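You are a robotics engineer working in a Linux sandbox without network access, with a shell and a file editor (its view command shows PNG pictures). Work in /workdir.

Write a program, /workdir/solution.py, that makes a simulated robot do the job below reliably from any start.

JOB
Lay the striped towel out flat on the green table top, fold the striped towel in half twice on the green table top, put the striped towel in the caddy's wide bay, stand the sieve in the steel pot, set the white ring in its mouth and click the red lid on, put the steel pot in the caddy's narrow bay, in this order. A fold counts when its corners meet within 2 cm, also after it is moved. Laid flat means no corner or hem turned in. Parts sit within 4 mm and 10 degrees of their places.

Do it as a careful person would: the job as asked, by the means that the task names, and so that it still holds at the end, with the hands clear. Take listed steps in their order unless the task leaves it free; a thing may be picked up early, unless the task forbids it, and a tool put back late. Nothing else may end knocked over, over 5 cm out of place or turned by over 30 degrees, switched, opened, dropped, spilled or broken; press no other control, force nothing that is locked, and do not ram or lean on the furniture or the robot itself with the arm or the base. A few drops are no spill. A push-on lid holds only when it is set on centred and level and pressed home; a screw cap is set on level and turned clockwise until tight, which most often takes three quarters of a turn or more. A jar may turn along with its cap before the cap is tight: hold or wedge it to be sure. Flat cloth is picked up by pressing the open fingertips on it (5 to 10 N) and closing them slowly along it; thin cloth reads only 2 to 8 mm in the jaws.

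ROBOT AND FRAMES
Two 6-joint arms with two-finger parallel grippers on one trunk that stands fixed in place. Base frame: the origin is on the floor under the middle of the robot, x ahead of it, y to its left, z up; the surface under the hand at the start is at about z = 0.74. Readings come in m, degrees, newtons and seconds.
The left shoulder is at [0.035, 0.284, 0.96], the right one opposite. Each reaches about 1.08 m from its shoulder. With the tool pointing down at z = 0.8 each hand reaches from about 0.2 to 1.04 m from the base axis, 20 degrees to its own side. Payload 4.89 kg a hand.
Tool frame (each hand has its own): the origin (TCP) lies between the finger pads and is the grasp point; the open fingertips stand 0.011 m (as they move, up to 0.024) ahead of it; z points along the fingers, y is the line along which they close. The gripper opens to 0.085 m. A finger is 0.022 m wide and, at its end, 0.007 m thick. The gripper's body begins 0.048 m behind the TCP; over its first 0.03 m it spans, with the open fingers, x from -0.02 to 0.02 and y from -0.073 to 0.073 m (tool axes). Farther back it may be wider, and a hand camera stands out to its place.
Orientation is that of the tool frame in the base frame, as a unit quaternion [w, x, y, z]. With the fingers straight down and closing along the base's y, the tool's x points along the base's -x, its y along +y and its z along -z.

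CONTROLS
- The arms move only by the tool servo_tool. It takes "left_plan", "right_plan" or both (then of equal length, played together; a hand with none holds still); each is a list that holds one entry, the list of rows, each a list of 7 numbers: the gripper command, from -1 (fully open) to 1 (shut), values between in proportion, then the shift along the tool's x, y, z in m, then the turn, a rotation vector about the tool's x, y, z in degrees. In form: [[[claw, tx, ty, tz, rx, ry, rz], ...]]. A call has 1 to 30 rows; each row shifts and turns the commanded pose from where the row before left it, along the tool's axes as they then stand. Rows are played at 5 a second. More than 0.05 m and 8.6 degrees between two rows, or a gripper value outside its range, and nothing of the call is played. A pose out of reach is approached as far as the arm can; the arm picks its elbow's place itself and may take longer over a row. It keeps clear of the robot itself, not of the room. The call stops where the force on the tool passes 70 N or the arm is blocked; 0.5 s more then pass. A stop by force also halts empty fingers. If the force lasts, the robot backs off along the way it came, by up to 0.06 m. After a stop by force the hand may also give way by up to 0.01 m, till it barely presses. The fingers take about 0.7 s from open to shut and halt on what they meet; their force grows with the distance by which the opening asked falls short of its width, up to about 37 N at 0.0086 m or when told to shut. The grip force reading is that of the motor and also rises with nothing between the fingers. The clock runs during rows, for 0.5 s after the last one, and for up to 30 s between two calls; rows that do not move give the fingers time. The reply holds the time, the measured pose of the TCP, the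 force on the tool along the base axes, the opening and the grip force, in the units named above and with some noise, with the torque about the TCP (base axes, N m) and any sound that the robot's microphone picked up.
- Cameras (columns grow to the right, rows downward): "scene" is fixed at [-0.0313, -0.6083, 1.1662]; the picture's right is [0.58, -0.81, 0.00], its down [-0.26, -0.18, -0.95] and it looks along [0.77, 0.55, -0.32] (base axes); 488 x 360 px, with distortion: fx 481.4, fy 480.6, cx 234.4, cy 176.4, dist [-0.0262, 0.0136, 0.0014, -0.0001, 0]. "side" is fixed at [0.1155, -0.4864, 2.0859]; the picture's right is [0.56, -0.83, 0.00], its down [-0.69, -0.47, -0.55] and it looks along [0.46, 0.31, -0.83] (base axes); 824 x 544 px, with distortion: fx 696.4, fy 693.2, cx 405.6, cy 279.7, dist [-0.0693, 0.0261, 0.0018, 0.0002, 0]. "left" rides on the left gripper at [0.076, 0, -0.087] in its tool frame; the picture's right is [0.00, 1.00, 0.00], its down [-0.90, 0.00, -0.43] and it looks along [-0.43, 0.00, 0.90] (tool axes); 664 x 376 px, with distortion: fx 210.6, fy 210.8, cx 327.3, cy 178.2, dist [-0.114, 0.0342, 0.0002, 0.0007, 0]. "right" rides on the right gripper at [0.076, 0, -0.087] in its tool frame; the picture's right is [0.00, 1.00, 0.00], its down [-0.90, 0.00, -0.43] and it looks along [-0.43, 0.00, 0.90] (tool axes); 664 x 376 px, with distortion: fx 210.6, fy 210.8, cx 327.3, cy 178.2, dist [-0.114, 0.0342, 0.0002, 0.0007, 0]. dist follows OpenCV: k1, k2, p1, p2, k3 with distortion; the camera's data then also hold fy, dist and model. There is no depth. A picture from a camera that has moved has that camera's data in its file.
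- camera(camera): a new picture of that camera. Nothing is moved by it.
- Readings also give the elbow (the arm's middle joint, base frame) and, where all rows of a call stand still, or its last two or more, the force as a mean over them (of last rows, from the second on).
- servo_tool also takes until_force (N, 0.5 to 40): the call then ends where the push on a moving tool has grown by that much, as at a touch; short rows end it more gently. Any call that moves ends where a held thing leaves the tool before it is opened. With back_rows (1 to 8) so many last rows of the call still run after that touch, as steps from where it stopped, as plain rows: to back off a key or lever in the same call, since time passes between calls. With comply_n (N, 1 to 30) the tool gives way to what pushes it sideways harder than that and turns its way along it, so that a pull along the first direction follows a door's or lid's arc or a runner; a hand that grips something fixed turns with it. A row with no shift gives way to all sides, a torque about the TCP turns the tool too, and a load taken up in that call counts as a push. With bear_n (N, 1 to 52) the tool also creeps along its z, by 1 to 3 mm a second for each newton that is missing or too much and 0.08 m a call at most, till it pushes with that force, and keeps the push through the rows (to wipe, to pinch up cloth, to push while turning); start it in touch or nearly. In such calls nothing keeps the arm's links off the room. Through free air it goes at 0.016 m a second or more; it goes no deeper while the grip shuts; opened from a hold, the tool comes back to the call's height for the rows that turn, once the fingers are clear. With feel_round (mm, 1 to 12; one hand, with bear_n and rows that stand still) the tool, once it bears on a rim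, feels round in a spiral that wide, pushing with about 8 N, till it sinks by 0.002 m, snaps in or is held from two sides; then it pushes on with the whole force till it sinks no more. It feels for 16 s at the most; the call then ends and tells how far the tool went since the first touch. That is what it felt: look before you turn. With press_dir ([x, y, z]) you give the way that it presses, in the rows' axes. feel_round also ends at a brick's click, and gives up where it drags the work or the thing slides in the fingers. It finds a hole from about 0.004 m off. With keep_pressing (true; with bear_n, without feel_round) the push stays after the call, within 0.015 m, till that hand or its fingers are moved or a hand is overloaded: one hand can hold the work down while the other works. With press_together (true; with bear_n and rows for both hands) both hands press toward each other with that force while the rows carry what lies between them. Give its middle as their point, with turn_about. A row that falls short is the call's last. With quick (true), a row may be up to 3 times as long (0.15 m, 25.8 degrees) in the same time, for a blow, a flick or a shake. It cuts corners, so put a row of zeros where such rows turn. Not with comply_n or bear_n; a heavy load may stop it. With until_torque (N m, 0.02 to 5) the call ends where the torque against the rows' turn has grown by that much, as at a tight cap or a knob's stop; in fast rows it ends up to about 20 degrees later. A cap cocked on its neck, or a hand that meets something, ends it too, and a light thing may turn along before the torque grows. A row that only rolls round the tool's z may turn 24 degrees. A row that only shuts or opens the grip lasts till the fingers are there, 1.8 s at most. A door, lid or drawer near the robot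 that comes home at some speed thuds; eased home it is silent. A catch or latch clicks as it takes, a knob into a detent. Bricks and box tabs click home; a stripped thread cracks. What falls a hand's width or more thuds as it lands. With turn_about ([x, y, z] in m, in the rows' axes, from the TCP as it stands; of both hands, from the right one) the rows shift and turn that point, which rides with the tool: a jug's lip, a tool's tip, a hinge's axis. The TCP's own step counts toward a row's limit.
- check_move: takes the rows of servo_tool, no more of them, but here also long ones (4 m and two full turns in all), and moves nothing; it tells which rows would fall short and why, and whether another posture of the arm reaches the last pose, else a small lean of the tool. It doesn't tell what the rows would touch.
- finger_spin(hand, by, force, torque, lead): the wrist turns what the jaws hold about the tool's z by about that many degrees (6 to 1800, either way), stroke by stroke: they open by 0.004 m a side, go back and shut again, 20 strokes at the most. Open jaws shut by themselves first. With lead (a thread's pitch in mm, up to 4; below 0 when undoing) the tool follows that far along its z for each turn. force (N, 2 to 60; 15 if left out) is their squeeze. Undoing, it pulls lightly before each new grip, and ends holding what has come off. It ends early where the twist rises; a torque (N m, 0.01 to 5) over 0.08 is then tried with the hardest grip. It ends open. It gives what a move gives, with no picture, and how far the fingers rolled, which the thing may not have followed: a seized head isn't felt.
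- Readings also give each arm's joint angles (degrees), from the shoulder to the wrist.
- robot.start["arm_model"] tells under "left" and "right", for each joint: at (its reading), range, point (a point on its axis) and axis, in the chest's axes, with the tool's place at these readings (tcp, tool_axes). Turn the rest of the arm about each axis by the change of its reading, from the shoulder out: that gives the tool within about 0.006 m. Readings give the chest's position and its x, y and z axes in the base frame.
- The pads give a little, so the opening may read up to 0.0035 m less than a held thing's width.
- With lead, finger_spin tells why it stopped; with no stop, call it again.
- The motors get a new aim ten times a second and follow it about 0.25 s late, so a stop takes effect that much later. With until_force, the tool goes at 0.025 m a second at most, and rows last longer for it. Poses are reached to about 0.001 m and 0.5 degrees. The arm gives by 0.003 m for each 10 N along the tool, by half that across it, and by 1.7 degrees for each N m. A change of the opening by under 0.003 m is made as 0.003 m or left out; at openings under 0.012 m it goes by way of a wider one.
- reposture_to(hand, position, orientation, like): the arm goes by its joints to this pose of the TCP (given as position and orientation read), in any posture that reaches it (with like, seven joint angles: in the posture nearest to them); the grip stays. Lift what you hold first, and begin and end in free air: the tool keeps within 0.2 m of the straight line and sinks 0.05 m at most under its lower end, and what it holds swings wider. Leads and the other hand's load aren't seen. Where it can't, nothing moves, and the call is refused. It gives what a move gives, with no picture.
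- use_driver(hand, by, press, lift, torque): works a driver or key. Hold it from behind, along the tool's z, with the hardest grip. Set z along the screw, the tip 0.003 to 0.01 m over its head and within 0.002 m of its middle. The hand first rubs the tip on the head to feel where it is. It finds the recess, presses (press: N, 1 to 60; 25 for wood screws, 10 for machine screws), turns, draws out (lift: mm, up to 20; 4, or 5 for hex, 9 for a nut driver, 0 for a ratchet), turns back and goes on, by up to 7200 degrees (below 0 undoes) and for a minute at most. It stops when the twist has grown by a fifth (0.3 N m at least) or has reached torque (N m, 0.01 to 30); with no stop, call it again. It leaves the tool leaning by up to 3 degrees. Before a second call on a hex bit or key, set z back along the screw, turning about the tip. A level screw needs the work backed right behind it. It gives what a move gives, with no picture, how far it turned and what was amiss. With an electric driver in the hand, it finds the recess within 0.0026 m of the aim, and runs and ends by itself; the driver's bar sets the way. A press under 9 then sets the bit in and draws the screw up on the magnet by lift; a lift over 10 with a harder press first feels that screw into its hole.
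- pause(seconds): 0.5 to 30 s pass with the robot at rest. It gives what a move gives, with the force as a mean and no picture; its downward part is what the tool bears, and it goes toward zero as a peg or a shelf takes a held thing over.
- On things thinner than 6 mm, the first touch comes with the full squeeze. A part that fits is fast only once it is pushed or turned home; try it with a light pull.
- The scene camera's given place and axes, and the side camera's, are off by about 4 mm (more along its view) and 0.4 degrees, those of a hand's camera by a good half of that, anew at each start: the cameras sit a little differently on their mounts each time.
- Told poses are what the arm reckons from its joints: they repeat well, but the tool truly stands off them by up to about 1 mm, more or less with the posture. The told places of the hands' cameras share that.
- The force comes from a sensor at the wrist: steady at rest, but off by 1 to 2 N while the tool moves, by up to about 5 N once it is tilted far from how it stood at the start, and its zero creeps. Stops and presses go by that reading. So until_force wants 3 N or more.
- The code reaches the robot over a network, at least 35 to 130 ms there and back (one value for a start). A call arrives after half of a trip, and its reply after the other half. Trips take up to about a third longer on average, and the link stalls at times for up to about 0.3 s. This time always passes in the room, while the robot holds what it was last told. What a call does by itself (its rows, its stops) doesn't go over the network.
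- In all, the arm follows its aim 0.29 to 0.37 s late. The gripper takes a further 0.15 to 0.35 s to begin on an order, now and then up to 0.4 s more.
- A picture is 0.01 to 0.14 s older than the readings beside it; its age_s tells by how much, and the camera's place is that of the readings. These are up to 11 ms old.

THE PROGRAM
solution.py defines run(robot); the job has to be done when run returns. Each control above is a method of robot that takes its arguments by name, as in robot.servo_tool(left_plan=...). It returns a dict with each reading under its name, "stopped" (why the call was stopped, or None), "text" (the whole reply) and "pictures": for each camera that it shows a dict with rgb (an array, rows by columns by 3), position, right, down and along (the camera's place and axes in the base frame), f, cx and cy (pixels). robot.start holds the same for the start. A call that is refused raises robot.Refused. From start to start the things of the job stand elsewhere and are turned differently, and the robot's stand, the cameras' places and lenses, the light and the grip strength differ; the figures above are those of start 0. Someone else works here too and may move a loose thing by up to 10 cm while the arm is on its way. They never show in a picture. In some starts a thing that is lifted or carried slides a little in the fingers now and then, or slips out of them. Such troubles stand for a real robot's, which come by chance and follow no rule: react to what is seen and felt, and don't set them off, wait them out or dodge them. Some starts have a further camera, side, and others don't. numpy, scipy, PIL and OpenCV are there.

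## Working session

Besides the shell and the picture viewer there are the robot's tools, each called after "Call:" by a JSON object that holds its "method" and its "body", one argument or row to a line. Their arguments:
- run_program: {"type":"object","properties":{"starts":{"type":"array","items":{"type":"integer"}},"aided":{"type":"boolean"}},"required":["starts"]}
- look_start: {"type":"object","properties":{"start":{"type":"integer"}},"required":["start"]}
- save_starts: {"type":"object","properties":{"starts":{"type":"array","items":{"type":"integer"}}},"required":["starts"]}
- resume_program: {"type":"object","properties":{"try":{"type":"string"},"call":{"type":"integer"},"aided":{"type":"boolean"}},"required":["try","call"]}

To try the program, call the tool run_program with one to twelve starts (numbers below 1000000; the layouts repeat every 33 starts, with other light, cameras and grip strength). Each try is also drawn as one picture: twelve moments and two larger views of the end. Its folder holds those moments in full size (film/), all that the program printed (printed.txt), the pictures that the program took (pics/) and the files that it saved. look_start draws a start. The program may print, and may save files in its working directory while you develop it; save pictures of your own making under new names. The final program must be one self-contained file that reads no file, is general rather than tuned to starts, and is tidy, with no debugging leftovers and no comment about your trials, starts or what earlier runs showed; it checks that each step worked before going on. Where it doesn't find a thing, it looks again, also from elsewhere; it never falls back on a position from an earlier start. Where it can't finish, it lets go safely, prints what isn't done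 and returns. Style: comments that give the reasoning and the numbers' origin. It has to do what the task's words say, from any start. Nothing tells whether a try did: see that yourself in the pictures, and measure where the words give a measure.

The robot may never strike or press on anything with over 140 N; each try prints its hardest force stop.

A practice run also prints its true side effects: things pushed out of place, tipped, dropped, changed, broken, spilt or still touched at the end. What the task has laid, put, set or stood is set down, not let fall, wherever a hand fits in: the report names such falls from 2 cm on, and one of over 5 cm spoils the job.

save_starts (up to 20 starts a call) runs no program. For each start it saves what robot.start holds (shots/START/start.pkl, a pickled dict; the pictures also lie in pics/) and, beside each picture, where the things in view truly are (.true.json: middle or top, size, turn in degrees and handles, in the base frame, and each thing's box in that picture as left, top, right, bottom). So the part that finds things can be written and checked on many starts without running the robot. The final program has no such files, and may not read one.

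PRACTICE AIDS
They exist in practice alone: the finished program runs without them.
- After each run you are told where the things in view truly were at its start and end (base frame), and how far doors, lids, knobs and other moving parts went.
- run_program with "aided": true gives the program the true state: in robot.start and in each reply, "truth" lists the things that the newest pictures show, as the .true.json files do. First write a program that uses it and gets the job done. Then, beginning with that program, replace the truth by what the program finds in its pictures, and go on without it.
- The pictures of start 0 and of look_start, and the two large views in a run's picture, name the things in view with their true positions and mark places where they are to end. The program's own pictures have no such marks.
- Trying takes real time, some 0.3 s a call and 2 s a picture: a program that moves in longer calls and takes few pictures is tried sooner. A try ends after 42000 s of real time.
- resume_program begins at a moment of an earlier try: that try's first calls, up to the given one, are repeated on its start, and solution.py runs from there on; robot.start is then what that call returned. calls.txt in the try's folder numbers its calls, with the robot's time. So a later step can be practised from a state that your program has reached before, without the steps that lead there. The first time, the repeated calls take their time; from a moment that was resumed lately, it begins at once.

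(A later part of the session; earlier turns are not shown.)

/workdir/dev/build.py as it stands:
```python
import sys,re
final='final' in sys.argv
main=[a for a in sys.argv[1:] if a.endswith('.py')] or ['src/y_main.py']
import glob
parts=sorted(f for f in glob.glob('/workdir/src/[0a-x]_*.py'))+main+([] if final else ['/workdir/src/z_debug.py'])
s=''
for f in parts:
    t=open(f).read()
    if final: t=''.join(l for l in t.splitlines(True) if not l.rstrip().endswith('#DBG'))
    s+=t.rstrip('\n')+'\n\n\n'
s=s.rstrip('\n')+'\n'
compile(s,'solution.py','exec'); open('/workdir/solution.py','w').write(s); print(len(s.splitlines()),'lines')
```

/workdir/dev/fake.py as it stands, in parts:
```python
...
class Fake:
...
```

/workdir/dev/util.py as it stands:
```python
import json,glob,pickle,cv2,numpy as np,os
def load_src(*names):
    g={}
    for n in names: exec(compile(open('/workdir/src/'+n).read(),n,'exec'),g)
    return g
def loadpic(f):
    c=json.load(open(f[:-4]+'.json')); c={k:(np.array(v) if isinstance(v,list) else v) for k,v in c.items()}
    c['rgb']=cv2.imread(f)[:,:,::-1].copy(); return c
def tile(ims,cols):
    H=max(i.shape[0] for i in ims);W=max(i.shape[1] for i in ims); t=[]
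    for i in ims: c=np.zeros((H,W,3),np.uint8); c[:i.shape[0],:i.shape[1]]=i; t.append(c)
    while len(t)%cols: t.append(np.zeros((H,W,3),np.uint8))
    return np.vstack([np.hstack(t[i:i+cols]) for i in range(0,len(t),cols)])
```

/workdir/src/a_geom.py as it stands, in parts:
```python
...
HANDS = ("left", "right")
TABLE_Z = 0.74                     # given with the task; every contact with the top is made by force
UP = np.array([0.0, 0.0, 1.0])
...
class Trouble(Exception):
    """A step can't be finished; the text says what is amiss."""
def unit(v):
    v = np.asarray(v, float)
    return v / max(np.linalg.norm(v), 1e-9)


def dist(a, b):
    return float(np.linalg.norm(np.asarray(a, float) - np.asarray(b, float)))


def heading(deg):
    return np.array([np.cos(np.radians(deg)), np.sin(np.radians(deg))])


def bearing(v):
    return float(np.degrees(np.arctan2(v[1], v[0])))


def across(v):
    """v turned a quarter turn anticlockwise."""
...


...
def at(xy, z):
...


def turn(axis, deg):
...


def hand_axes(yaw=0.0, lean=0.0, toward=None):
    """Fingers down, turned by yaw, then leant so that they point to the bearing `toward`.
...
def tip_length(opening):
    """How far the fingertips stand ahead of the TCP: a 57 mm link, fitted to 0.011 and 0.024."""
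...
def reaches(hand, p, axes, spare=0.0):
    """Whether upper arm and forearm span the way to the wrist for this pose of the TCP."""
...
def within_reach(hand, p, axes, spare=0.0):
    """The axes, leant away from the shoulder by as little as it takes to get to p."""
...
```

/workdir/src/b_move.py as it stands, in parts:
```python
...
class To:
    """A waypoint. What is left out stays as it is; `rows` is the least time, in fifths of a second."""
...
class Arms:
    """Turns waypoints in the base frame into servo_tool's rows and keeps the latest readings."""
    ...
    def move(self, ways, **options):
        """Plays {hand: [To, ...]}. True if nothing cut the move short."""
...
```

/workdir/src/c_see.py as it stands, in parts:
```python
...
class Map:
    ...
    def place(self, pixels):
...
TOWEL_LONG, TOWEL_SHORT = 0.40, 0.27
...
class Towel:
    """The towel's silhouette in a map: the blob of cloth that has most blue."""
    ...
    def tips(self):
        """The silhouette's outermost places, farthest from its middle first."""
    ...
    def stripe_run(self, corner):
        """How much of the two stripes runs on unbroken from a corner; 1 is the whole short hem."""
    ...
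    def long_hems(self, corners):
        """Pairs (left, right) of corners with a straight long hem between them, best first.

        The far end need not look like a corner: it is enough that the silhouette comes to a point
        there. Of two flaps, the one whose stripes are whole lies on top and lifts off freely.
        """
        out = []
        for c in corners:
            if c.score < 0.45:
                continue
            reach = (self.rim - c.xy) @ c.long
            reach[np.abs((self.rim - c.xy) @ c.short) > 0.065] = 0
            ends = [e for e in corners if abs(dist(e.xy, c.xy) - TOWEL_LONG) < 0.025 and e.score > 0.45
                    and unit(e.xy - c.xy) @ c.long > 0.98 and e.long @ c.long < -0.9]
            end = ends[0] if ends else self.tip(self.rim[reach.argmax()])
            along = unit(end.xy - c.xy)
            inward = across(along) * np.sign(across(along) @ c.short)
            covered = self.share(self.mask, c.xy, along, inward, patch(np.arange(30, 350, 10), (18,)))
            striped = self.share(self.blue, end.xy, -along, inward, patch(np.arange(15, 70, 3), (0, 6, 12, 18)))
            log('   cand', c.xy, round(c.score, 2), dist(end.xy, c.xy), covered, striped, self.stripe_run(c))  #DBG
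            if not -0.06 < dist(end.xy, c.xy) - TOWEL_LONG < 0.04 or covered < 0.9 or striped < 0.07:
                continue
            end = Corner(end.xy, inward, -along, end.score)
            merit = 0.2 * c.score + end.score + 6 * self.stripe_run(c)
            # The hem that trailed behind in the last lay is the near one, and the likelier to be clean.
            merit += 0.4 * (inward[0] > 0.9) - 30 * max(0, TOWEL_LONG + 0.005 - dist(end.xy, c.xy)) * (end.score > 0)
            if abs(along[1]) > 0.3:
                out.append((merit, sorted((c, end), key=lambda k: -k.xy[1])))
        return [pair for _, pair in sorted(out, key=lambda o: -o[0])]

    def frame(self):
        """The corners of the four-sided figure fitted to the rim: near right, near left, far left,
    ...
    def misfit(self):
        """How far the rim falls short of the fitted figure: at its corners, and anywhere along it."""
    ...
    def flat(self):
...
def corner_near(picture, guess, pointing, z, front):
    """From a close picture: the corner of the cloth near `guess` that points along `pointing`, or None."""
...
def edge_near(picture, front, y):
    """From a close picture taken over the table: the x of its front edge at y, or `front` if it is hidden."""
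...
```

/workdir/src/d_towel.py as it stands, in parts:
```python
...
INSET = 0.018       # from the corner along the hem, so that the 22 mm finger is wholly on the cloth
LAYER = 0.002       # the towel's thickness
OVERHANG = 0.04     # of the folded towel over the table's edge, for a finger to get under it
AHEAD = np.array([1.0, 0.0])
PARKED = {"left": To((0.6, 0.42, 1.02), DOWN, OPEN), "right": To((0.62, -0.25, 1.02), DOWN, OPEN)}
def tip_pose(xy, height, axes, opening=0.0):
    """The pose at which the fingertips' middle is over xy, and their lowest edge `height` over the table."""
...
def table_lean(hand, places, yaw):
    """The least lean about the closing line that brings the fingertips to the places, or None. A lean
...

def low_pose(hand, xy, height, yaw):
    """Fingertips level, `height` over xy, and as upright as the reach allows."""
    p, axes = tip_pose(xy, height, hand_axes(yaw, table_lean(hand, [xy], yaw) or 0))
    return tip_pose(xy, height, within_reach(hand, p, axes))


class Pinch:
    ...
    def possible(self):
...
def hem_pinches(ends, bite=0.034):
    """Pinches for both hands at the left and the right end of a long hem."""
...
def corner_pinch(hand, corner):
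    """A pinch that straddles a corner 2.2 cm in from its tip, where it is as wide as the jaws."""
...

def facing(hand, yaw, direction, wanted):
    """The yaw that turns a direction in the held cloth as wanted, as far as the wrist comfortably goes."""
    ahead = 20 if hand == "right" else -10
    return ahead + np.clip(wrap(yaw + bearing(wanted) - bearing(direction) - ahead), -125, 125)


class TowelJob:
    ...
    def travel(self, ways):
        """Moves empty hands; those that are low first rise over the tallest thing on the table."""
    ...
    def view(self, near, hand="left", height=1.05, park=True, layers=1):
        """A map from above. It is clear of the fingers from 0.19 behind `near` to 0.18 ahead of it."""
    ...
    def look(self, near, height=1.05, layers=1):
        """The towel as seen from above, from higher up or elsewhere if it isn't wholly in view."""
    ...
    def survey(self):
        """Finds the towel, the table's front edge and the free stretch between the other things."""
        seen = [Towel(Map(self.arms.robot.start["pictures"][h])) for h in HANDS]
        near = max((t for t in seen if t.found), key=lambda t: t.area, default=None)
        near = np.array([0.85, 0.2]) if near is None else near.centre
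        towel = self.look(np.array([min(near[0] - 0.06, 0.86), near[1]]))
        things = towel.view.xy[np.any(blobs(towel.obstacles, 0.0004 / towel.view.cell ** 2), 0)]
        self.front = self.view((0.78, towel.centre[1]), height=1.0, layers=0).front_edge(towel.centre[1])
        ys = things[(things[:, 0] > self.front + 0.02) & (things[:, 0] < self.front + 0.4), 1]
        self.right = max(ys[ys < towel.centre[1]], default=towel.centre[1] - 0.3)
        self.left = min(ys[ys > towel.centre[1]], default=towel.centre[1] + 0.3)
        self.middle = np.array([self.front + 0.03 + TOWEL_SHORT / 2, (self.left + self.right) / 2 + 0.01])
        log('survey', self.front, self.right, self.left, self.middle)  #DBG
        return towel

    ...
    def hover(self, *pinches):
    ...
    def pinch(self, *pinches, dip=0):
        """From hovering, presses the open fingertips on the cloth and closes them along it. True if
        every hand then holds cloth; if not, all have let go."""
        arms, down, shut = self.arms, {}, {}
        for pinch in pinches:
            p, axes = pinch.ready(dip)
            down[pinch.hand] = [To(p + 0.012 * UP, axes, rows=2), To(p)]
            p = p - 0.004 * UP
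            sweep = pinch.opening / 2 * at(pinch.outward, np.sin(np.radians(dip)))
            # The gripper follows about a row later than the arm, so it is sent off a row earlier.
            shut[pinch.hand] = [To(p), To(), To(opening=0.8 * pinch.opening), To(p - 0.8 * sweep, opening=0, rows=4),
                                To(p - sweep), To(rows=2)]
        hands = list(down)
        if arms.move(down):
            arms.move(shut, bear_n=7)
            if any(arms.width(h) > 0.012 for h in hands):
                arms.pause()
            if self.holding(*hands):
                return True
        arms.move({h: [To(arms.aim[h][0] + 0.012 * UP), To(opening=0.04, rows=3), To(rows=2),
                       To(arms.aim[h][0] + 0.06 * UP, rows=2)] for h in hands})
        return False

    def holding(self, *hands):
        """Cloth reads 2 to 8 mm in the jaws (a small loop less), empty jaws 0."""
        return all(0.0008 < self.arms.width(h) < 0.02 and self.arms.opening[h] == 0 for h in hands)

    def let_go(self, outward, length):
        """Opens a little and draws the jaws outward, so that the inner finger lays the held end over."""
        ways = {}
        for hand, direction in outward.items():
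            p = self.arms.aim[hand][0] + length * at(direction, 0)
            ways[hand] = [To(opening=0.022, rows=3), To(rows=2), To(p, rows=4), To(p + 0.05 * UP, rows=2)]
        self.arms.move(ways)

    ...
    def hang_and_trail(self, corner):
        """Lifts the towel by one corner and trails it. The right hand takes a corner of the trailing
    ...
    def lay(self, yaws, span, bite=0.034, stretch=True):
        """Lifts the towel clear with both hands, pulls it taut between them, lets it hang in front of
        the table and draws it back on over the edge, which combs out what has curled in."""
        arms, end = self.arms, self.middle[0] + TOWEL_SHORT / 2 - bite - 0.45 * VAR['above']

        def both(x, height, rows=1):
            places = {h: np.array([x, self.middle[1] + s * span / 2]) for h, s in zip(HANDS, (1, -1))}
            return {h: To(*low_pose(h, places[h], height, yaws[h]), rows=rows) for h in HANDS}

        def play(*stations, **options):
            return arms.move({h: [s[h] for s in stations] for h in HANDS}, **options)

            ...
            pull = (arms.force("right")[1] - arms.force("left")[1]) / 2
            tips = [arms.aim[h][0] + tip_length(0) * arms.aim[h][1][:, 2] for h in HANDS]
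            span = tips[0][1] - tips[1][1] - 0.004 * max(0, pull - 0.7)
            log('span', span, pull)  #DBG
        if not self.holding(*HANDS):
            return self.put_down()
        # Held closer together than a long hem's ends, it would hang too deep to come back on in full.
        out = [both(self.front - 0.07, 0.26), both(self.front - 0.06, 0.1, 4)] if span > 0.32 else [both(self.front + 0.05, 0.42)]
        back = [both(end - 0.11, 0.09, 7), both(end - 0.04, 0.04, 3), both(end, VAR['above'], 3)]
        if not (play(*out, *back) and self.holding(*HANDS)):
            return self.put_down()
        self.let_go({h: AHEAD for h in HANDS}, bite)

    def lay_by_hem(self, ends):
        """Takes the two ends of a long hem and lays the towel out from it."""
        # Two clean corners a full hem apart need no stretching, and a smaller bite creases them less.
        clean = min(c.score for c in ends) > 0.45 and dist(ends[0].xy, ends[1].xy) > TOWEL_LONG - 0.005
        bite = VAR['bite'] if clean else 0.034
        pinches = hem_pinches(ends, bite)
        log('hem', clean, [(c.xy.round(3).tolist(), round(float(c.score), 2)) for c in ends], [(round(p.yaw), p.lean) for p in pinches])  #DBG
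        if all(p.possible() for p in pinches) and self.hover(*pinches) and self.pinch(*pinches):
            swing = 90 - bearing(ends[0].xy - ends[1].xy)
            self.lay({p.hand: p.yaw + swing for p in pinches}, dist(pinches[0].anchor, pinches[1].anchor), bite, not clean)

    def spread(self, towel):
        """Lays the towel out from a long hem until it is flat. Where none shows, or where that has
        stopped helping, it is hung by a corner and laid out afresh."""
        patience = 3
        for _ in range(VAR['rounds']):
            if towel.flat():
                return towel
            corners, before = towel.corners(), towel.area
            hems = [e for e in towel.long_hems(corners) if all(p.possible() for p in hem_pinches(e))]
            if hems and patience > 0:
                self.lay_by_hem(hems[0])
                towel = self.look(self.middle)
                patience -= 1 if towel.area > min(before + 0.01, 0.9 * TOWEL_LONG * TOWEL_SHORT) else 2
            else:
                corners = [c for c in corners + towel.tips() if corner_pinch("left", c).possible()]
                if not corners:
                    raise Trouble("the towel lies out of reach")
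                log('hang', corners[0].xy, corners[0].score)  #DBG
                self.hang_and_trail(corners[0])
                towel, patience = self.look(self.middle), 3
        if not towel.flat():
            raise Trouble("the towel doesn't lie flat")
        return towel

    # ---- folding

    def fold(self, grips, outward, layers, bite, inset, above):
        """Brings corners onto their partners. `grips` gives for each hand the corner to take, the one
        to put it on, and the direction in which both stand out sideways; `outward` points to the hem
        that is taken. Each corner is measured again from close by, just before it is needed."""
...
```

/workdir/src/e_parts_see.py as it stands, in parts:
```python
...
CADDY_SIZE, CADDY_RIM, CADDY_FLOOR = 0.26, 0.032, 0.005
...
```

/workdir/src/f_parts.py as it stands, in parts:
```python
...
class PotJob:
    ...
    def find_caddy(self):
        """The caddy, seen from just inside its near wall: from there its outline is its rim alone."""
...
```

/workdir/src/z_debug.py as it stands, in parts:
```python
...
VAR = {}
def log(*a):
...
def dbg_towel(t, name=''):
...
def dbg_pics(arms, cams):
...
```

View /workdir/dev/m.png

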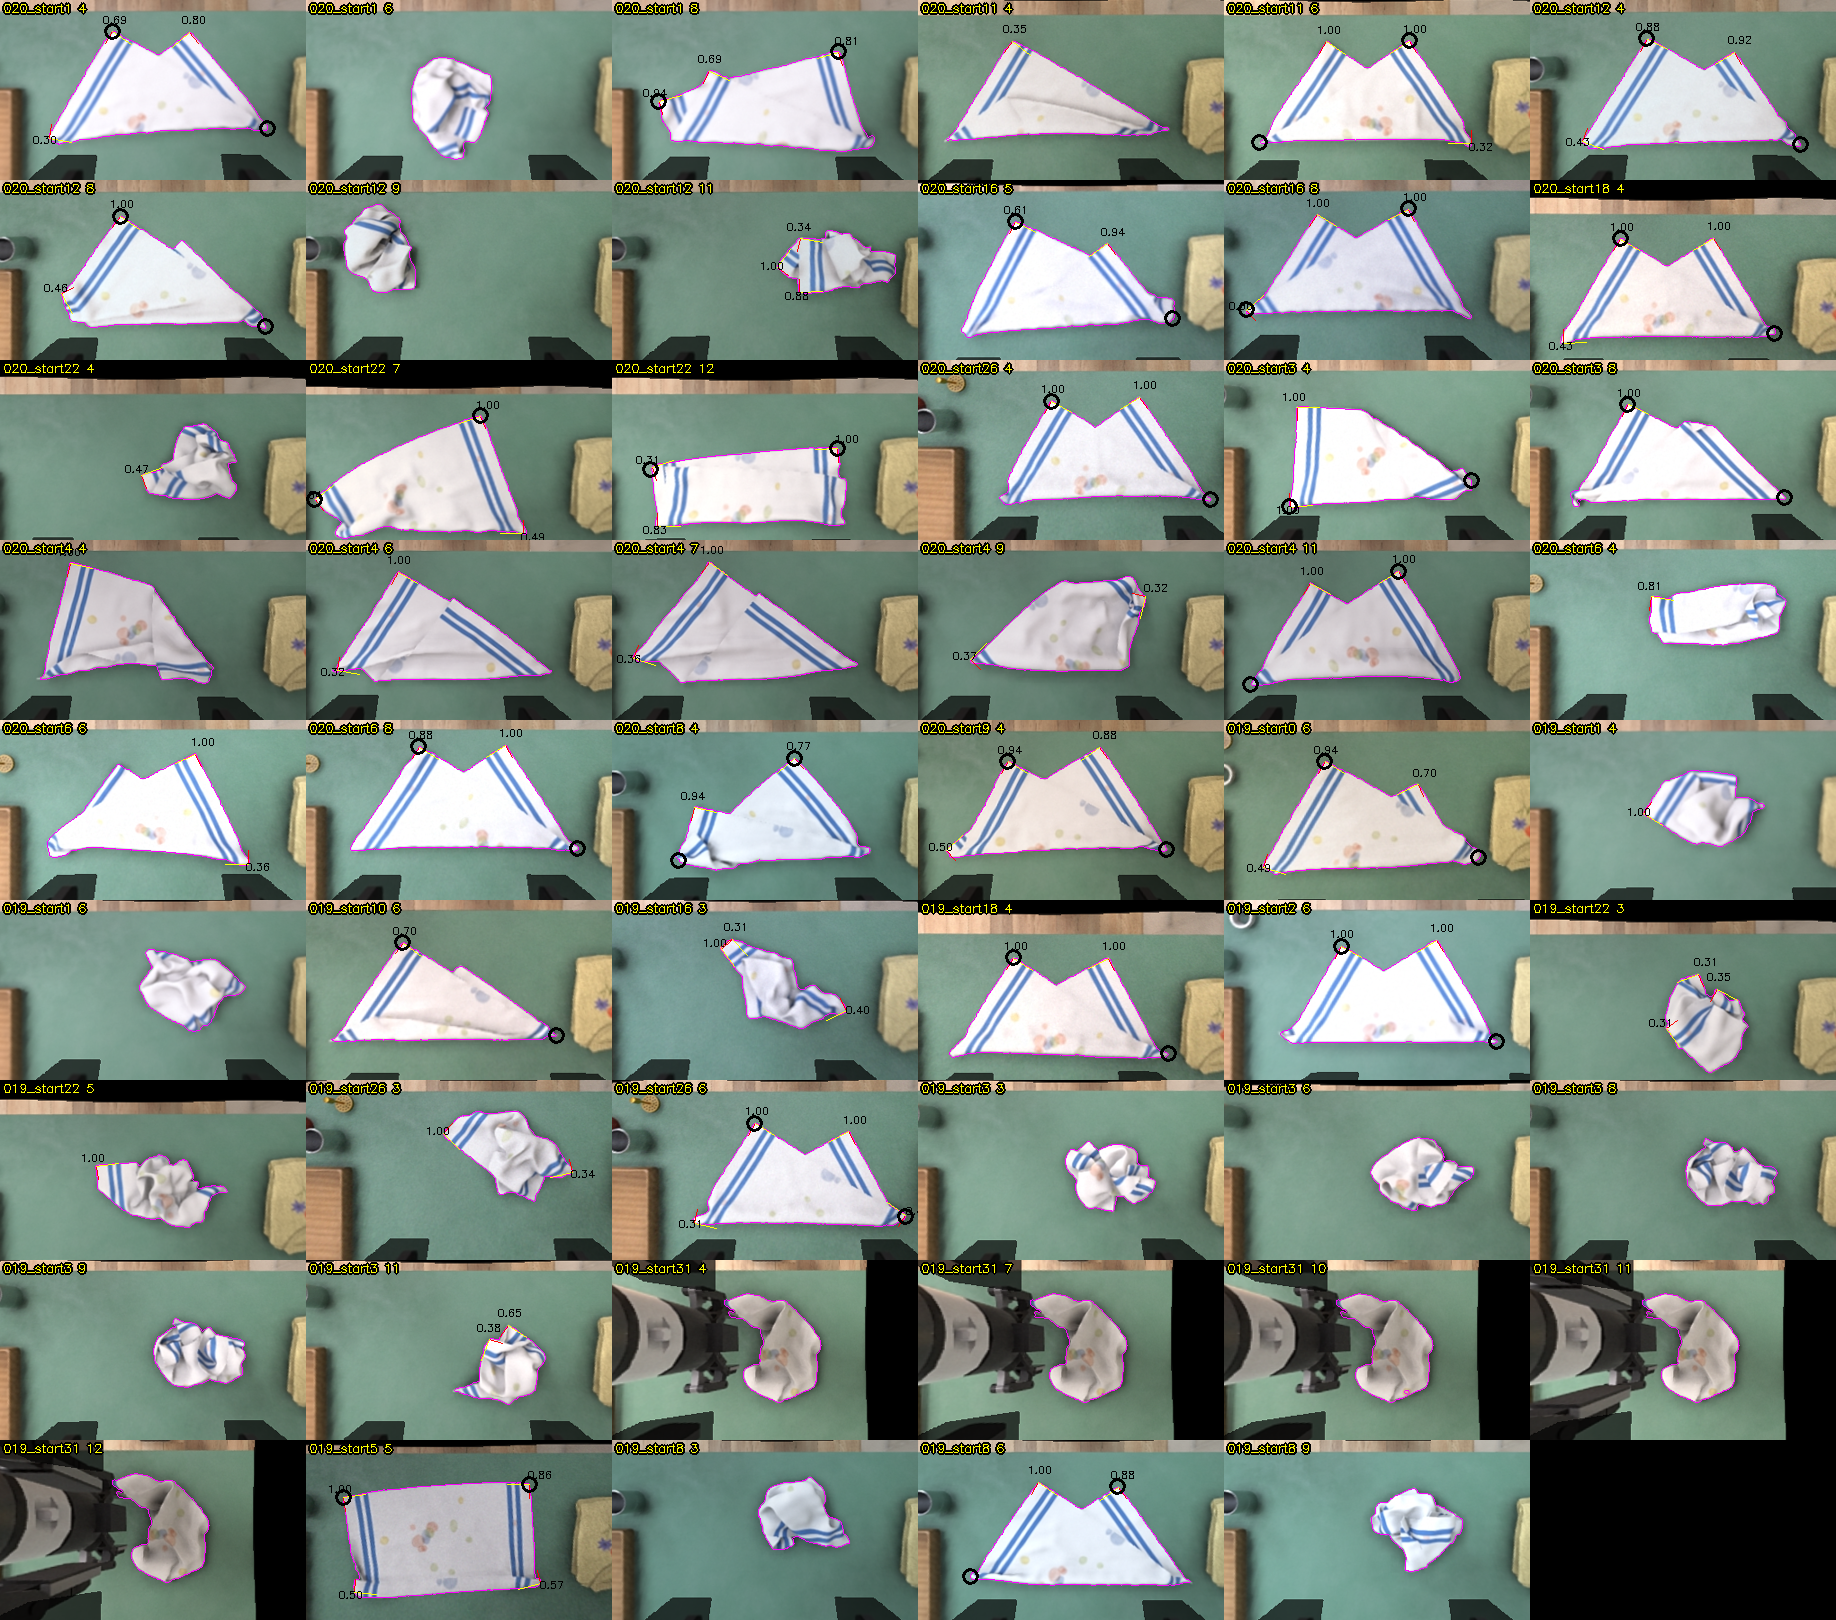

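```bash
cd /workdir; python3 - <<'E'
s=open('src/c_see.py').read()
s=s.replace('''            if not -0.06 < dist(end.xy, c.xy) - TOWEL_LONG < 0.04 or covered < 0.9 or striped < 0.07:
''','''            # An end that shows stripes may be curled in further than one that doesn't.
            if not (-0.06 if striped > 0.07 else -0.03) < dist(end.xy, c.xy) - TOWEL_LONG < 0.04 or covered < 0.9:
''').replace("merit = 0.2 * c.score + end.score + 6 * self.stripe_run(c)","merit = 0.2 * c.score + end.score + 6 * self.stripe_run(c) + 0.2 * (striped > 0.07)")
open('src/c_see.py','w').write(s)

s=open('src/d_towel.py').read()
s=s.replace('''OVERHANG = 0.04     # of the folded towel over the table's edge, for a finger to get under it
''','''OVERHANG = 0.023    # over the table's edge, for a finger to get under; at 0.04 a hem hangs straight down
BITE = 0.019        # what the jaws take of that, which leaves 4 mm between fingertips and table
ABOVE = 0.012       # the fingertips' height over the cloth when they let a hem go
''')
s=s.replace('''def low_pose(hand, xy, height, yaw):
    """Fingertips level, `height` over xy, and as upright as the reach allows."""
    p, axes = tip_pose(xy, height, hand_axes(yaw, table_lean(hand, [xy], yaw) or 0))
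    return tip_pose(xy, height, within_reach(hand, p, axes))
''','''def low_pose(hand, xy, height, yaw, opening=0.0):
    """Fingertips level, `height` over xy, and as upright as the reach allows."""
    p, axes = tip_pose(xy, height, hand_axes(yaw, table_lean(hand, [xy], yaw) or 0))
    return tip_pose(xy, height, within_reach(hand, p, axes), opening)


def hem_pose(hand, xy, height, lean, pointing, side):
    """For holding a hem by its faces: the fingers lean toward `pointing` (at 90 degrees they are level)
    and close in that same upright plane. `side` puts the camera on the right (1) or on the left (-1).
    A lean back toward the robot is given up as far as the reach demands."""
    while True:
        axes = hand_axes(bearing(pointing) + 90 * side, lean, bearing(pointing))
        p = at(xy, TABLE_Z + height) - tip_length(0) * axes[:, 2]
        if lean >= 30 or reaches(hand, p, axes):
            return p, within_reach(hand, p, axes)
        lean += 1


class Hold:
    """Where a hand takes a near hem by its faces: `inset` in from the right (side 1) or left (-1) corner."""

    def __init__(self, hand, side, inset):
        self.hand, self.side, self.inset = hand, side, inset
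''')
s=s.replace('''        self.middle = np.array([self.front + 0.03 + TOWEL_SHORT / 2, (self.left + self.right) / 2 + 0.01])
''','''        # The right hand is the one short of reach, so the towel goes only 6 cm clear of that side.
        self.middle = np.array([self.front + 0.035 + TOWEL_SHORT / 2, self.right + 0.065 + TOWEL_LONG / 2])
''')
s=s.replace("0.0008 < self.arms.width(h)","0.0005 < self.arms.width(h)")
s=s.replace("ways[hand] = [To(opening=0.022, rows=3), To(rows=2), To(p, rows=4), To(p + 0.05 * UP, rows=2)]",
            "ways[hand] = [To(opening=0.022), To(), To(p, rows=4), To(p + 0.05 * UP, rows=2)]")
s=s.replace("To(opening=0.04, rows=3), To(rows=2),\n","To(opening=0.04), To(),\n")
s=s.replace("bite - 0.45 * VAR['above']","bite - 0.45 * ABOVE").replace("both(end, VAR['above'], 3)","both(end, ABOVE, 3)")
s=s.replace("self.let_go({h: AHEAD for h in HANDS}, bite)","self.let_go({h: AHEAD for h in HANDS}, bite + 0.45 * ABOVE)")
a=s.index('    def lay_by_hem(self'); 
s=s[:a]+'''    def lay_by_hem(self, ends):
        """Takes the two ends of a long hem and lays the towel out from it."""
        left, right = ends
        # Two clean corners a full hem apart need no stretching.
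        clean = min(c.score for c in ends) > 0.45 and dist(left.xy, right.xy) > TOWEL_LONG - 0.005
        inward = unit(left.short + right.short)
        if clean and inward[0] > 0.95 and self.in_lane(left.xy, right.xy):
            log('hem', 'faces', [(c.xy.round(3).tolist(), round(float(c.score), 2)) for c in ends])  #DBG
            places = self.take_at_edge(LONG_HEM, [left.xy, right.xy], inward, 1)
            if places:
                self.arms.move({k.hand: self.lift(k, p, AHEAD, 0.2) for k, p in zip(LONG_HEM, places)})
                self.lay({"left": -90, "right": 90}, dist(*places), BITE, stretch=False)
            if places is not None:
                return
        pinches = hem_pinches(ends)
        log('hem', clean, [(c.xy.round(3).tolist(), round(float(c.score), 2)) for c in ends], [(round(p.yaw), p.lean) for p in pinches])  #DBG
        if all(p.possible() for p in pinches) and self.hover(*pinches) and self.pinch(*pinches):
            swing = 90 - bearing(left.xy - right.xy)
            self.lay({p.hand: p.yaw + swing for p in pinches}, dist(pinches[0].anchor, pinches[1].anchor), stretch=not clean)

    def in_lane(self, left, right):
        """Whether hands at these two places keep clear of the other things on the table."""
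        return self.right + 0.015 < right[1] and left[1] < self.left - 0.015

    def spread(self, towel):
        """Lays the towel out from a long hem until it is flat. Where none shows, or where that has
        stopped helping, it is hung by a corner and laid out afresh."""
        patience = 4
        for _ in range(VAR['rounds']):
            if towel.flat():
                return towel
            corners, before = towel.corners(), towel.area
            hems = [e for e in towel.long_hems(corners) if all(p.possible() for p in hem_pinches(e))]
            if hems and patience > 0:
                self.lay_by_hem(hems[0])
                towel = self.look(self.middle)
                patience -= 1 if towel.area > min(before + 0.008, 0.88 * TOWEL_LONG * TOWEL_SHORT) else 2
            else:
                corners = [c for c in corners + towel.tips() if corner_pinch("left", c).possible()]
                if not corners:
                    raise Trouble("the towel lies out of reach")
                log('hang', corners[0].xy, corners[0].score)  #DBG
                self.hang_and_trail(corners[0])
                towel, patience = self.look(self.middle), 4
        if not towel.flat():
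            raise Trouble("the towel doesn't lie flat")
        return towel

    # ---- taking a hem by its faces. A pinch leaves a crease that stands up by 2 cm; this leaves none.

    def over(self, starts, layers, opening=0.0):
        """Brings the fingertips 5 cm over {hand: (xy, yaw)}."""
        return self.travel({h: [To(*low_pose(h, xy, layers * LAYER + 0.05, yaw, opening), opening), To()]
                            for h, (xy, yaw) in starts.items()})

    def slide(self, paths, layers):
        """Presses the fingertips on the cloth and slides it along {hand: [(xy, yaw), ...]}. The pads
        grip it better than the layers grip each other, and those better than the table."""
        arms = self.arms

        def station(hand, place, height, rows):
            return To(*low_pose(hand, place[0], layers * LAYER + height, place[1], arms.opening[hand]), rows=rows)

        arms.move({h: [station(h, path[0], 0.015, 2), station(h, path[0], 0.003, 1)] for h, path in paths.items()})
        arms.move({h: [station(h, path[0], -0.002, 1), To(rows=2)] + [station(h, p, -0.002, 3) for p in path[1:]] + [To()]
                   for h, path in paths.items()}, bear_n=4)
        arms.move({h: [To(arms.aim[h][0] + 0.015 * UP), To(arms.aim[h][0] + 0.06 * UP)] for h in paths})

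    def take_at_edge(self, holds, corners, inward, layers):
        """Draws the near hem a little over the table's edge and takes it with level fingers. Gives the
        fingertips' places; [] if the jaws came up empty, None if a corner wasn't where it had been seen."""
        arms, along = self.arms, across(inward)
        yaws = [bearing(inward) + 90 * k.side for k in holds]
        # A single hand pulls on the middle of the folded towel's width, so as not to turn it.
        presses = [0.045 * inward + k.side * (0.025 if len(holds) > 1 else TOWEL_SHORT / 4) * along for k in holds]
        self.over({k.hand: (c + p, yaw) for k, c, p, yaw in zip(holds, corners, presses, yaws)}, layers)
        pictures = [arms.picture(k.hand) for k in holds]
        seen = [corner_near(picture, c, -inward - k.side * along, TABLE_Z + layers * LAYER, self.front)
                for picture, k, c in zip(pictures, holds, corners)]
        if any(s is None or dist(s, c) > 0.02 for s, c in zip(seen, corners)):
            return None
        fronts = [edge_near(picture, self.front, s[1] - 0.03 * k.side) for picture, k, s in zip(pictures, holds, seen)]
        self.front = float(np.mean(fronts))
        grips = [s + k.side * k.inset * along for k, s in zip(holds, seen)]
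        if len(holds) > 1:
            swing, y = -bearing(inward), (grips[0][1] + grips[1][1]) / 2
            goals = [np.array([x - OVERHANG, y - k.side * dist(*grips) / 2]) for k, x in zip(holds, fronts)]
        else:
            swing, goals = 0, [grips[0] + (fronts[0] - OVERHANG - grips[0][0]) / inward[0] * inward]
        spin = turn(UP, swing)[:2, :2]
        self.slide({k.hand: [(s + p, yaw), (goal + spin @ (s + p - grip), yaw + swing)]
                    for k, s, p, yaw, grip, goal in zip(holds, seen, presses, yaws, grips, goals)}, layers)
        inward = spin @ inward
        places = [goal + BITE * inward for goal in goals]
        log('edge', fronts, [p.round(4).tolist() for p in places], bearing(inward))  #DBG

        def station(k, xy, height, lean, rows=1):
            return To(*hem_pose(k.hand, xy, layers * LAYER / 2 + height, lean, inward, k.side), 0.04, rows)

        arms.move({k.hand: [station(k, p - 0.05 * inward, 0.08, 45), station(k, p - 0.06 * inward, 0, 88), To()]
                   for k, p in zip(holds, places)}, quick=True)
        arms.move({k.hand: [station(k, p - 0.012 * inward, 0, 88, 2), station(k, p, 0, 88, 2)] for k, p in zip(holds, places)})
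        hands = [k.hand for k in holds]
        dbg_pics(arms, hands)  #DBG
        arms.move({h: [To(opening=0)] for h in hands})
        dbg_pics(arms, hands)  #DBG
        if self.holding(*hands):
            return places
        arms.move({k.hand: [To(opening=0.04), station(k, p - 0.06 * inward, 0, 88), station(k, p - 0.06 * inward, 0.15, 45)]
                   for k, p in zip(holds, places)})
        return []

    @staticmethod
    def lift(hold, place, inward, height, ahead=0.0):
        """The way up from the edge. The fingers keep in line with the cloth, which hangs as a chain does."""
        return [To(*hem_pose(hold.hand, place + ahead * h / height * inward, h, lean, inward, hold.side), rows=3)
                for h, lean in ((0.03, 52), (0.075, 30), (height, 12))]

    def set_down(self, hands, outward):
        """Opens and draws the jaws off a hem that is held just over its place."""
        arms, way = self.arms, 0.03 * unit(at(outward, VAR['rise']))
        arms.move({h: [To(opening=0.02), To(), To(arms.aim[h][0] + way, rows=4), To(arms.aim[h][0] + way + 0.05 * UP, rows=2)]
                   for h in hands})

    # ---- folding

    def fold(self, towel, holds, layers):
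        """Folds the near end of the towel onto its far end. True if it was carried through."""
        arms, level = self.arms, TABLE_Z + layers * LAYER
        near_right, near_left, far_left, far_right = towel.frame()
        depth = (far_left + far_right - near_left - near_right) / 2
        inward, half = unit(depth), dist(depth, 0) / 2
        places = self.take_at_edge(holds, [near_right if k.side > 0 else near_left for k in holds], inward, layers)
        if not places:
            return False
        inward = AHEAD if len(holds) > 1 else inward
        along, hands = across(inward), [k.hand for k in holds]
        # Lifting the hem by half the length draws the far end in, so the crease comes 3 cm from the edge.
        free, above = half - BITE, VAR['above']
        # The curve that the cloth hangs in when it is let go puts the hem a third of its height further.
        short = BITE + 0.33 * above

        def station(k, xy, height, lean, rows):
            return To(*hem_pose(k.hand, xy, 2 * layers * LAYER + height, lean, inward, k.side), rows=rows)

        ways = {}
        for k, p in zip(holds, places):
            crease = p + 0.034 * inward
            ways[k.hand] = self.lift(k, p, inward, 1.08 * half) + [
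                station(k, crease + 0.25 * free * inward, 0.93 * free, -5, 3),
                station(k, crease + 0.55 * free * inward, 0.68 * free, -20, 3),
                station(k, crease + (free - 0.04) * inward, 0.055, -30, 3), To()]
        if not (arms.move(ways) and self.holding(*hands)):
            self.set_down(hands, inward)
            return False
        ways = {}
        for k, p in zip(holds, places):
            guess = p + (0.034 + half) * inward - k.side * k.inset * along
            corner = corner_near(arms.picture(k.hand), guess, inward - k.side * along, level, self.front)
            end = (guess if corner is None else corner) + k.side * k.inset * along - short * inward
            ways[k.hand] = [station(k, end - 0.01 * inward, above + 0.02, -30, 3), station(k, end, above, -30, 3), To()]
            log('release', k.hand, end, np.degrees(np.arcsin(ways[k.hand][1].axes[0, 2])))  #DBG
        arms.move(ways)
        dbg_pics(arms, hands)  #DBG
        self.set_down(hands, inward)
        dbg_pics(arms, hands)  #DBG
        return True

    def turn_strip(self, towel):
        """Turns the once folded towel under both hands, so that its right end comes to the table's edge."""
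        near_right, near_left, far_left, far_right = towel.frame()
        length = (near_left + far_left - near_right - far_right) / 2
        start, span = (near_right + far_right) / 2 + 0.045 * unit(length), dist(length, 0) - 0.08
        # Further left than this, the left elbow would pass too close over the right wrist.
        y = max(self.right + 0.11, 0.12)
        paths = {"left": [], "right": []}
        for part in np.linspace(0, 1, 6):
            angle = bearing(length) * (1 - part)
            # The end's near corner slides along just behind the edge.
            x = self.front + 0.012 + heading(angle) @ [0.045, TOWEL_SHORT / 4]
            xy = start + [min(1, 2 * part), part] * (np.array([x, y]) - start)
            paths["right"].append((xy, angle))
            paths["left"].append((xy + span * heading(angle), angle))
        self.over({h: path[0] for h, path in paths.items()}, 2, 0.07)
        self.slide(paths, 2)
        return np.array([self.front + 0.2, y])

    # ---- putting away

    def turn_packet(self, towel):
        near_right, near_left, far_left, far_right = frame = towel.frame()
        centre, yaw = frame.mean(0), bearing(far_left + far_right - near_left - near_right)
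        goal = np.array([self.front + 0.015 + TOWEL_LONG / 4, centre[1]])
        path = [(centre, yaw + 90)] + [(goal + [x, 0], a) for x, a in ((0.02, 60), (0.02, 0), (0.02, -60), (0, -90))]
        self.travel({"left": [PARKED["left"]]})
        self.over({"right": path[0]}, 4, 0.07)
        self.slide({"right": path}, 4)
        return goal

    def stow(self, towel, caddy):
        arms = self.arms
        near_right, near_left, far_left, far_right = towel.frame()
        depth = (far_left + far_right - near_left - near_right) / 2
        inward, length, width = unit(depth), dist(depth, 0), dist(near_left + far_left, near_right + far_right) / 2
        hold = Hold("right", 1, width / 2 + VAR['off'])
        self.travel({"left": [PARKED["left"]]})
        places = self.take_at_edge([hold], [near_right], inward, 4)
        if not places:
            return False
        along = across(caddy.narrow_side)
        along = along * np.sign(along[0])
        hang, floor = length - BITE, CADDY_FLOOR - TABLE_Z + 2 * LAYER
        landing = caddy.wide_bay + (length / 2 - 0.004) * along + VAR['off'] * across(along)

        def station(back, height, lean, rows):
            return To(*hem_pose("right", landing - back * along, height, lean, along, 1), rows=rows)

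        # The lowest end is carried 9 cm high, over the tallest of the parts.
        way = self.lift(hold, places[0], inward, hang + 0.02, ahead=0.1)
        way.append(To(*hem_pose("right", places[0] + 0.14 * inward, hang + 0.09, 5, inward, 1), rows=3))
        way += [station(-0.075 if VAR['comb'] else 0, hang + 0.09, 5, 14), To(rows=2)]
        arms.move({"right": way})
        dbg_pics(arms, ["scene", "right"])  #DBG
        if VAR['comb']:
            way = [station(-0.075, hang + 0.008, 5, 4), station(0, hang - 0.015, 10, 5), station(0.07, hang - 0.07, 15, 4)]
        else:
            way = [station(0, hang + 0.015, 5, 4), station(0.035, hang - 0.01, 10, 4), station(0.08, hang - 0.05, 15, 3)]
        above = VAR['above']
        arms.move({"right": way + [station(hang - 0.055, 0.07, 25, 3), station(hang - 0.33 * above, floor + LAYER + above, 30, 4), To()]})
        dbg_pics(arms, ["right"])  #DBG
        p, axes = arms.aim["right"]
        arms.move({"right": [To(opening=0.022), To(), To(p - 0.03 * axes[:, 2], rows=4), To(p - 0.08 * axes[:, 2], rows=2)]})
        dbg_pics(arms, ["right"])  #DBG
        return True
'''
s=s.replace('''def facing(hand''','''LONG_HEM = [Hold("left", -1, INSET), Hold("right", 1, INSET)]


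def facing(hand''')
open('src/d_towel.py','w').write(s)
E
cat > dev/e6.py <<'E'
def counter():
    import fcntl
    with open('/tmp/ctr','r+') as f:
        fcntl.flock(f,fcntl.LOCK_EX); v=int(f.read()); f.seek(0); f.write(str(v+1)); return v
def sides(t):
    f=t.frame(); return np.linalg.norm(f-np.roll(f,-1,0),axis=1), t.misfit()[1]
def run(robot):
    v=counter()
    VAR.update(rounds=6,above=[0.012,0.018][v%2],rise=[0.0,0.8][v//2%2],inset2=[0.035,0.06][v//6%2],stow='OCK'[v%3])
    VAR.update(comb=VAR['stow']=='K',off=0.02*(VAR['stow']=='O'))
    log(VAR)
    arms=Arms(robot); job=TowelJob(arms); pot=PotJob(arms)
    try:
        t=job.survey()
        for _ in range(2):
            t=job.spread(t); log('FLAT')
            ok=job.fold(t,LONG_HEM,1); t=job.look(job.middle-[0.03,0],height=1.02,layers=2); log('FOLD1',ok,*sides(t))
            if ok: break
        else: return
        c=job.turn_strip(t); t=job.look(c+[0.05,0],height=1.05,layers=2); log('TURNED',*sides(t))
        for _ in range(2):
            ok=job.fold(t,[Hold('left',1,VAR['inset2'])],2); t=job.look(c-[0.02,0],height=0.98,layers=4); log('FOLD2',ok,*sides(t))
            if ok: break
        else: return
        job.travel({"left":[PARKED["left"]]})
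        caddy=CADDY(pot)
        if VAR['stow']=='O':
            job.turn_packet(t); t=Towel(job.view(c-[0.02,0],'right',0.98,layers=4)); dbg_towel(t); log('TURNED2',*sides(t))
        ok=job.stow(t,caddy)
        job.view(caddy.wide_bay-[0.02,0],'right',0.98); log('STOWED',ok)
    except Trouble as e: log('TROUBLE',e)
def CADDY(pot):
    if _os.getcwd()!='/tmp/fake': return pot.find_caddy()
    class C: narrow_side=np.array([0,-1.]); wide_bay=np.array([0.905,-0.213])
    return C
E
python3 dev/build.py dev/e6.py; cat dev/fake.py
```

```text
1586 lines
# dry run: a stub robot that plays rows kinematically and returns canned pictures (catches crashes only)
import sys; sys.path.insert(0,'dev')
from util import *
from scipy.spatial.transform import Rotation
def check(h,p,A,t,w):
    if not g['reaches'](h,p,A,0.009): print('REACH',t,h,p)
    al=g['heading'](g['arm_heading'](h,p-0.242*A[:,2])); ax=g['at'](g['across'](al),0); d=g['unit'](np.cross(A[:,2],ax))
    q6=np.degrees(np.arctan2(d@A[:,1],-d@A[:,0])); q5=np.degrees(np.arccos(A[:,2]@ax))
    if abs(q6)>160 or not 25<q5<155: print('WRIST',t,h,p,round(q6),round(q5))
    for name,pt,m in (('cam',(0.076,0,-0.087),0.04),('link',(0,0.068,-0.07),0.01),('link',(0,-0.068,-0.07),0.01)):
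        x=p+A@pt
        if x[0]>0.6-m and x[2]<0.74+m: print('LOW',name,t,h,x)
class Fake:
    class Refused(Exception): pass
    def __init__(s,start,pics):
        s.start=pickle.load(open(f'/workdir/shots/{start}/start.pkl','rb')); s.r=dict(s.start); s.pics=list(pics)
    def servo_tool(s,**k):
        r=dict(s.r); 
        for h in('left','right'):
            if h+'_plan' in k:
                p=np.array(r[h+'_position']); q=r[h+'_orientation']; R=Rotation.from_quat([*q[1:],q[0]]); m=3 if k.get('quick') else 1
                assert 1<=len(k[h+'_plan'][0])<=30
                for row in k[h+'_plan'][0]:
                    assert np.linalg.norm(row[1:4])<=0.05*m and np.linalg.norm(row[4:])<=8.6*m and abs(row[0])<=1
                    p=p+R.apply(row[1:4]); R=R*Rotation.from_rotvec(row[4:],degrees=True); check(h,p,R.as_matrix(),r['time_s'],(1-row[0])*0.0425)
                q=R.as_quat(); r[h+'_position']=p.round(4).tolist(); r[h+'_orientation']=[q[3],*q[:3]]; r[h+'_gripper_width']=max(0.003,round((1-row[0])*0.0425,4)); n=len(k[h+'_plan'][0])
        r['time_s']=round(r['time_s']+0.2*n+0.5,1); s.r=r; return r
    def pause(s,seconds): return s.r
    def camera(s,camera):
        f=s.pics.pop(0) if len(s.pics)>1 else s.pics[0]
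        return dict(s.r,pictures={camera:loadpic(f)})
if __name__=='__main__':
    g={}; exec(compile(open('/workdir/solution.py').read(),'/workdir/solution.py','exec'),g)
    pics=[os.path.abspath(f) for f in sys.argv[2:]]
    os.makedirs('/tmp/fake',exist_ok=True); os.chdir('/tmp/fake'); open('log.txt','w')
    g['corner_near']=lambda pic,guess,*a: guess+0.002
    g['run'](Fake(int(sys.argv[1]),pics))
```

```bash
cd /workdir; cat > dev/fake2.py <<'E'
# dry run with a made-up towel: checks reach, wrist, arm-to-arm clearance
import sys; sys.path.insert(0,'dev')
import fake; from fake import *
g={}; exec(compile(open('/workdir/solution.py').read(),'/workdir/solution.py','exec'),g); fake.g=g
dx,dy=float(sys.argv[1]),float(sys.argv[2])
def caps(h,p,A):
    w=p-0.242*A[:,2]; al=g['at'](g['heading'](g['arm_heading'](h,w)),0); ax=g['at'](g['across'](al[:2]),0); inw=ax*(-1 if h=='left' else 1)
    w1=w-0.1*g['unit'](np.cross(A[:,2],ax)); B=g['ARM_BASE'][h]; f=w1-0.127*inw; v=f-B; r,z=v@al,v[2]; L=min(np.hypot(r,z),0.8169)
    a=np.arctan2(z,r)+np.arccos((0.425**2+L*L-0.392**2)/(2*0.425*L)); E=B+0.425*(np.cos(a)*al+np.sin(a)*g['UP'])
    flex=180-np.degrees(np.arccos((0.425**2+0.392**2-L*L)/(2*0.425*0.392)))
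    if flex>155: print('ELBOW',h,p,flex)
    return {'upper':(B+0.138*inw,E+0.138*inw,0.06),'elbow':(E,E+0.15*inw,0.06),'fore':(E,f,0.045),'w1':(f,w1,0.045),'w2':(w1,w,0.045),'hand':(w,p-0.06*A[:,2],0.045),
      'link':(p+A@(0,.06,-.07),p+A@(0,-.06,-.07),0.02),'cam':(p+A@(0.076,0.02,-.1),p+A@(0.076,-0.02,-.1),0.025)}
def clearance(st):
    a,b=caps('left',*st['left']),caps('right',*st['right']); t=np.linspace(0,1,12)[:,None]
    return min((np.linalg.norm((x[0]+t*(x[1]-x[0]))[:,None]-(y[0]+t*(y[1]-y[0])),axis=-1).min()-x[2]-y[2],k,l) for k,x in a.items() for l,y in b.items())
old=g['Arms'].rows
def rows(s,ways,quick):
    st=dict(s.aim); out=old(s,ways,quick); worst=(9,)
    for i in range(len(next(iter(out.values())))):
        for h in out:
            r=out[h][i]; p,A=st[h]; st[h]=p+A@r[1:4],A@Rotation.from_rotvec(r[4:],degrees=True).as_matrix()
        worst=min(worst,clearance(st))
    if worst[0]<0.07: print('CLOSE',s.reply['time_s'],round(worst[0],3),worst[1:],{h:st[h][0] for h in st})
    return out
g['Arms'].rows=rows
class T:
    found=True
    def __init__(s,x0,x1,y0,y1): s.f=np.array([[x0,y0],[x0,y1],[x1,y1],[x1,y0]])+[dx,dy]
    def frame(s): return s.f
    def flat(s): return True
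    def misfit(s): return 0,0
Y=max(0.01+dy,0.12)-dy
seq=[T(.635,.77,-.035,.375),T(.616,1.028,Y-.068,Y+.068),T(.635,.84,Y-.068,Y+.068)]
J=g['TowelJob']
def survey(s):
    s.front,s.right,s.left=0.604+dx,-0.1+dy,0.47+dy; s.middle=np.array([0.774+dx,0.165+dy]); return T(.635,.91,-.035,.375)
def look(s,near,height=1.05,layers=1): s.view(near,height=height); return seq.pop(0)
J.survey,J.look=survey,look
g['Towel']=lambda v:T(.616,.82,Y-.068,Y+.068); g['dbg_towel']=lambda t:0; g['Map']=lambda *a:0
g['corner_near']=lambda pic,guess,*a: guess+0.002; g['edge_near']=lambda p,f,y:f
class C: narrow_side=np.array([0,-1.]); wide_bay=np.array([0.905+dx,-0.213+dy])
g['CADDY']=lambda p:C
os.makedirs('/tmp/fake',exist_ok=True); os.chdir('/tmp/fake'); open('log.txt','w')
g['run'](Fake(5,['/workdir/runs/020_start4/pics/000_left.png']))
E
echo 0 > /tmp/ctr; for a in "0 0" "0.05 0" "0 0.1"; do echo "== $a"; python3 dev/fake2.py $a 2>&1 | awk '{k=$1 $2 $3; if(!(k in s))print; s[k]=1}' | cut -c1-170; grep -E "release|STOWED" /tmp/fake/log.txt; tail -4 /tmp/fake/log.txt | grep -o "t=[0-9.]*" | tail -1; done
```

```text
== 0 0
LOW cam 82.6 right [ 0.8163 -0.269   0.7796]
LOW link 82.6 right [ 0.7625 -0.193   0.7346]
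REACH 82.6 right [ 0.8219 -0.193   0.2197]
REACH 89.1 right [ 0.8131 -0.193   0.0884]
LOW cam 89.1 right [ 0.7699 -0.269   0.164 ]
LOW link 89.1 right [ 0.7193 -0.193   0.1155]
REACH 90.2 right [ 0.8101 -0.193   0.0446]
LOW cam 90.2 right [ 0.7666 -0.269   0.1199]
LOW link 90.2 right [ 0.7162 -0.193   0.0712]
LOW cam 92.3 right [ 0.7266 -0.269   0.2734]
LOW link 92.3 right [ 0.6762 -0.193   0.2247]
release left [0.7505, 0.361] -30.0
release right [0.7505, -0.013] -25.0
release left [0.819, 0.091] -18.0
STOWED True
t=96.0
== 0.05 0
CLOSE 23.1 0.027 ('w1', 'hand') {'left': array([1.0329, 0.12  , 0.7616]), 'right': array([0.711 , 0.12  , 0.7582])}
CLOSE 27.6 0.028 ('w1', 'hand') {'left': array([1.0336, 0.12  , 0.8217]), 'right': array([0.711 , 0.12  , 0.8183])}
CLOSE 28.7 0.028 ('w1', 'hand') {'left': array([0.904, 0.12 , 1.05 ]), 'right': array([ 0.62, -0.25,  1.02])}
LOW link 70.2 right [ 0.8123 -0.213   0.7357]
LOW cam 70.2 right [ 0.8629 -0.289   0.737 ]
REACH 70.2 right [ 0.8758 -0.213   0.2679]
REACH 76.7 right [ 0.8645 -0.213   0.0942]
LOW cam 76.7 right [ 0.8213 -0.289   0.1697]
LOW link 76.7 right [ 0.7707 -0.213   0.1212]
REACH 77.8 right [ 0.8616 -0.213   0.0507]
LOW cam 77.8 right [ 0.8181 -0.289   0.126 ]
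LOW link 77.8 right [ 0.7677 -0.213   0.0773]
REACH 79.9 right [ 0.8216 -0.213   0.2035]
LOW cam 79.9 right [ 0.7781 -0.289   0.2788]
LOW link 79.9 right [ 0.7277 -0.213   0.2301]
release left [0.7986, 0.361] -30.0
release right [0.7986, -0.013] -15.0
release left [0.8671, 0.091] -8.0
STOWED True
t=83.6
== 0 0.1
LOW cam 70.0 right [ 0.8158 -0.189   0.7796]
LOW link 70.0 right [ 0.762  -0.113   0.7347]
REACH 70.0 right [ 0.8243 -0.113   0.2636]
REACH 76.5 right [ 0.8185 -0.113   0.176 ]
LOW cam 76.5 right [ 0.7761 -0.189   0.252 ]
LOW link 76.5 right [ 0.725 -0.113  0.204]
REACH 78.0 right [ 0.8097 -0.113   0.0447]
LOW cam 78.0 right [ 0.7662 -0.189   0.12  ]
LOW link 78.0 right [ 0.7158 -0.113   0.0713]
REACH 80.1 right [ 0.7697 -0.113   0.1981]
LOW cam 80.1 right [ 0.7262 -0.189   0.2735]
LOW link 80.1 right [ 0.6758 -0.113   0.2248]
release left [0.7505, 0.461] -30.0
release right [0.7505, 0.087] -13.0
release left [0.819, 0.091] -18.0
STOWED True
t=83.8
```

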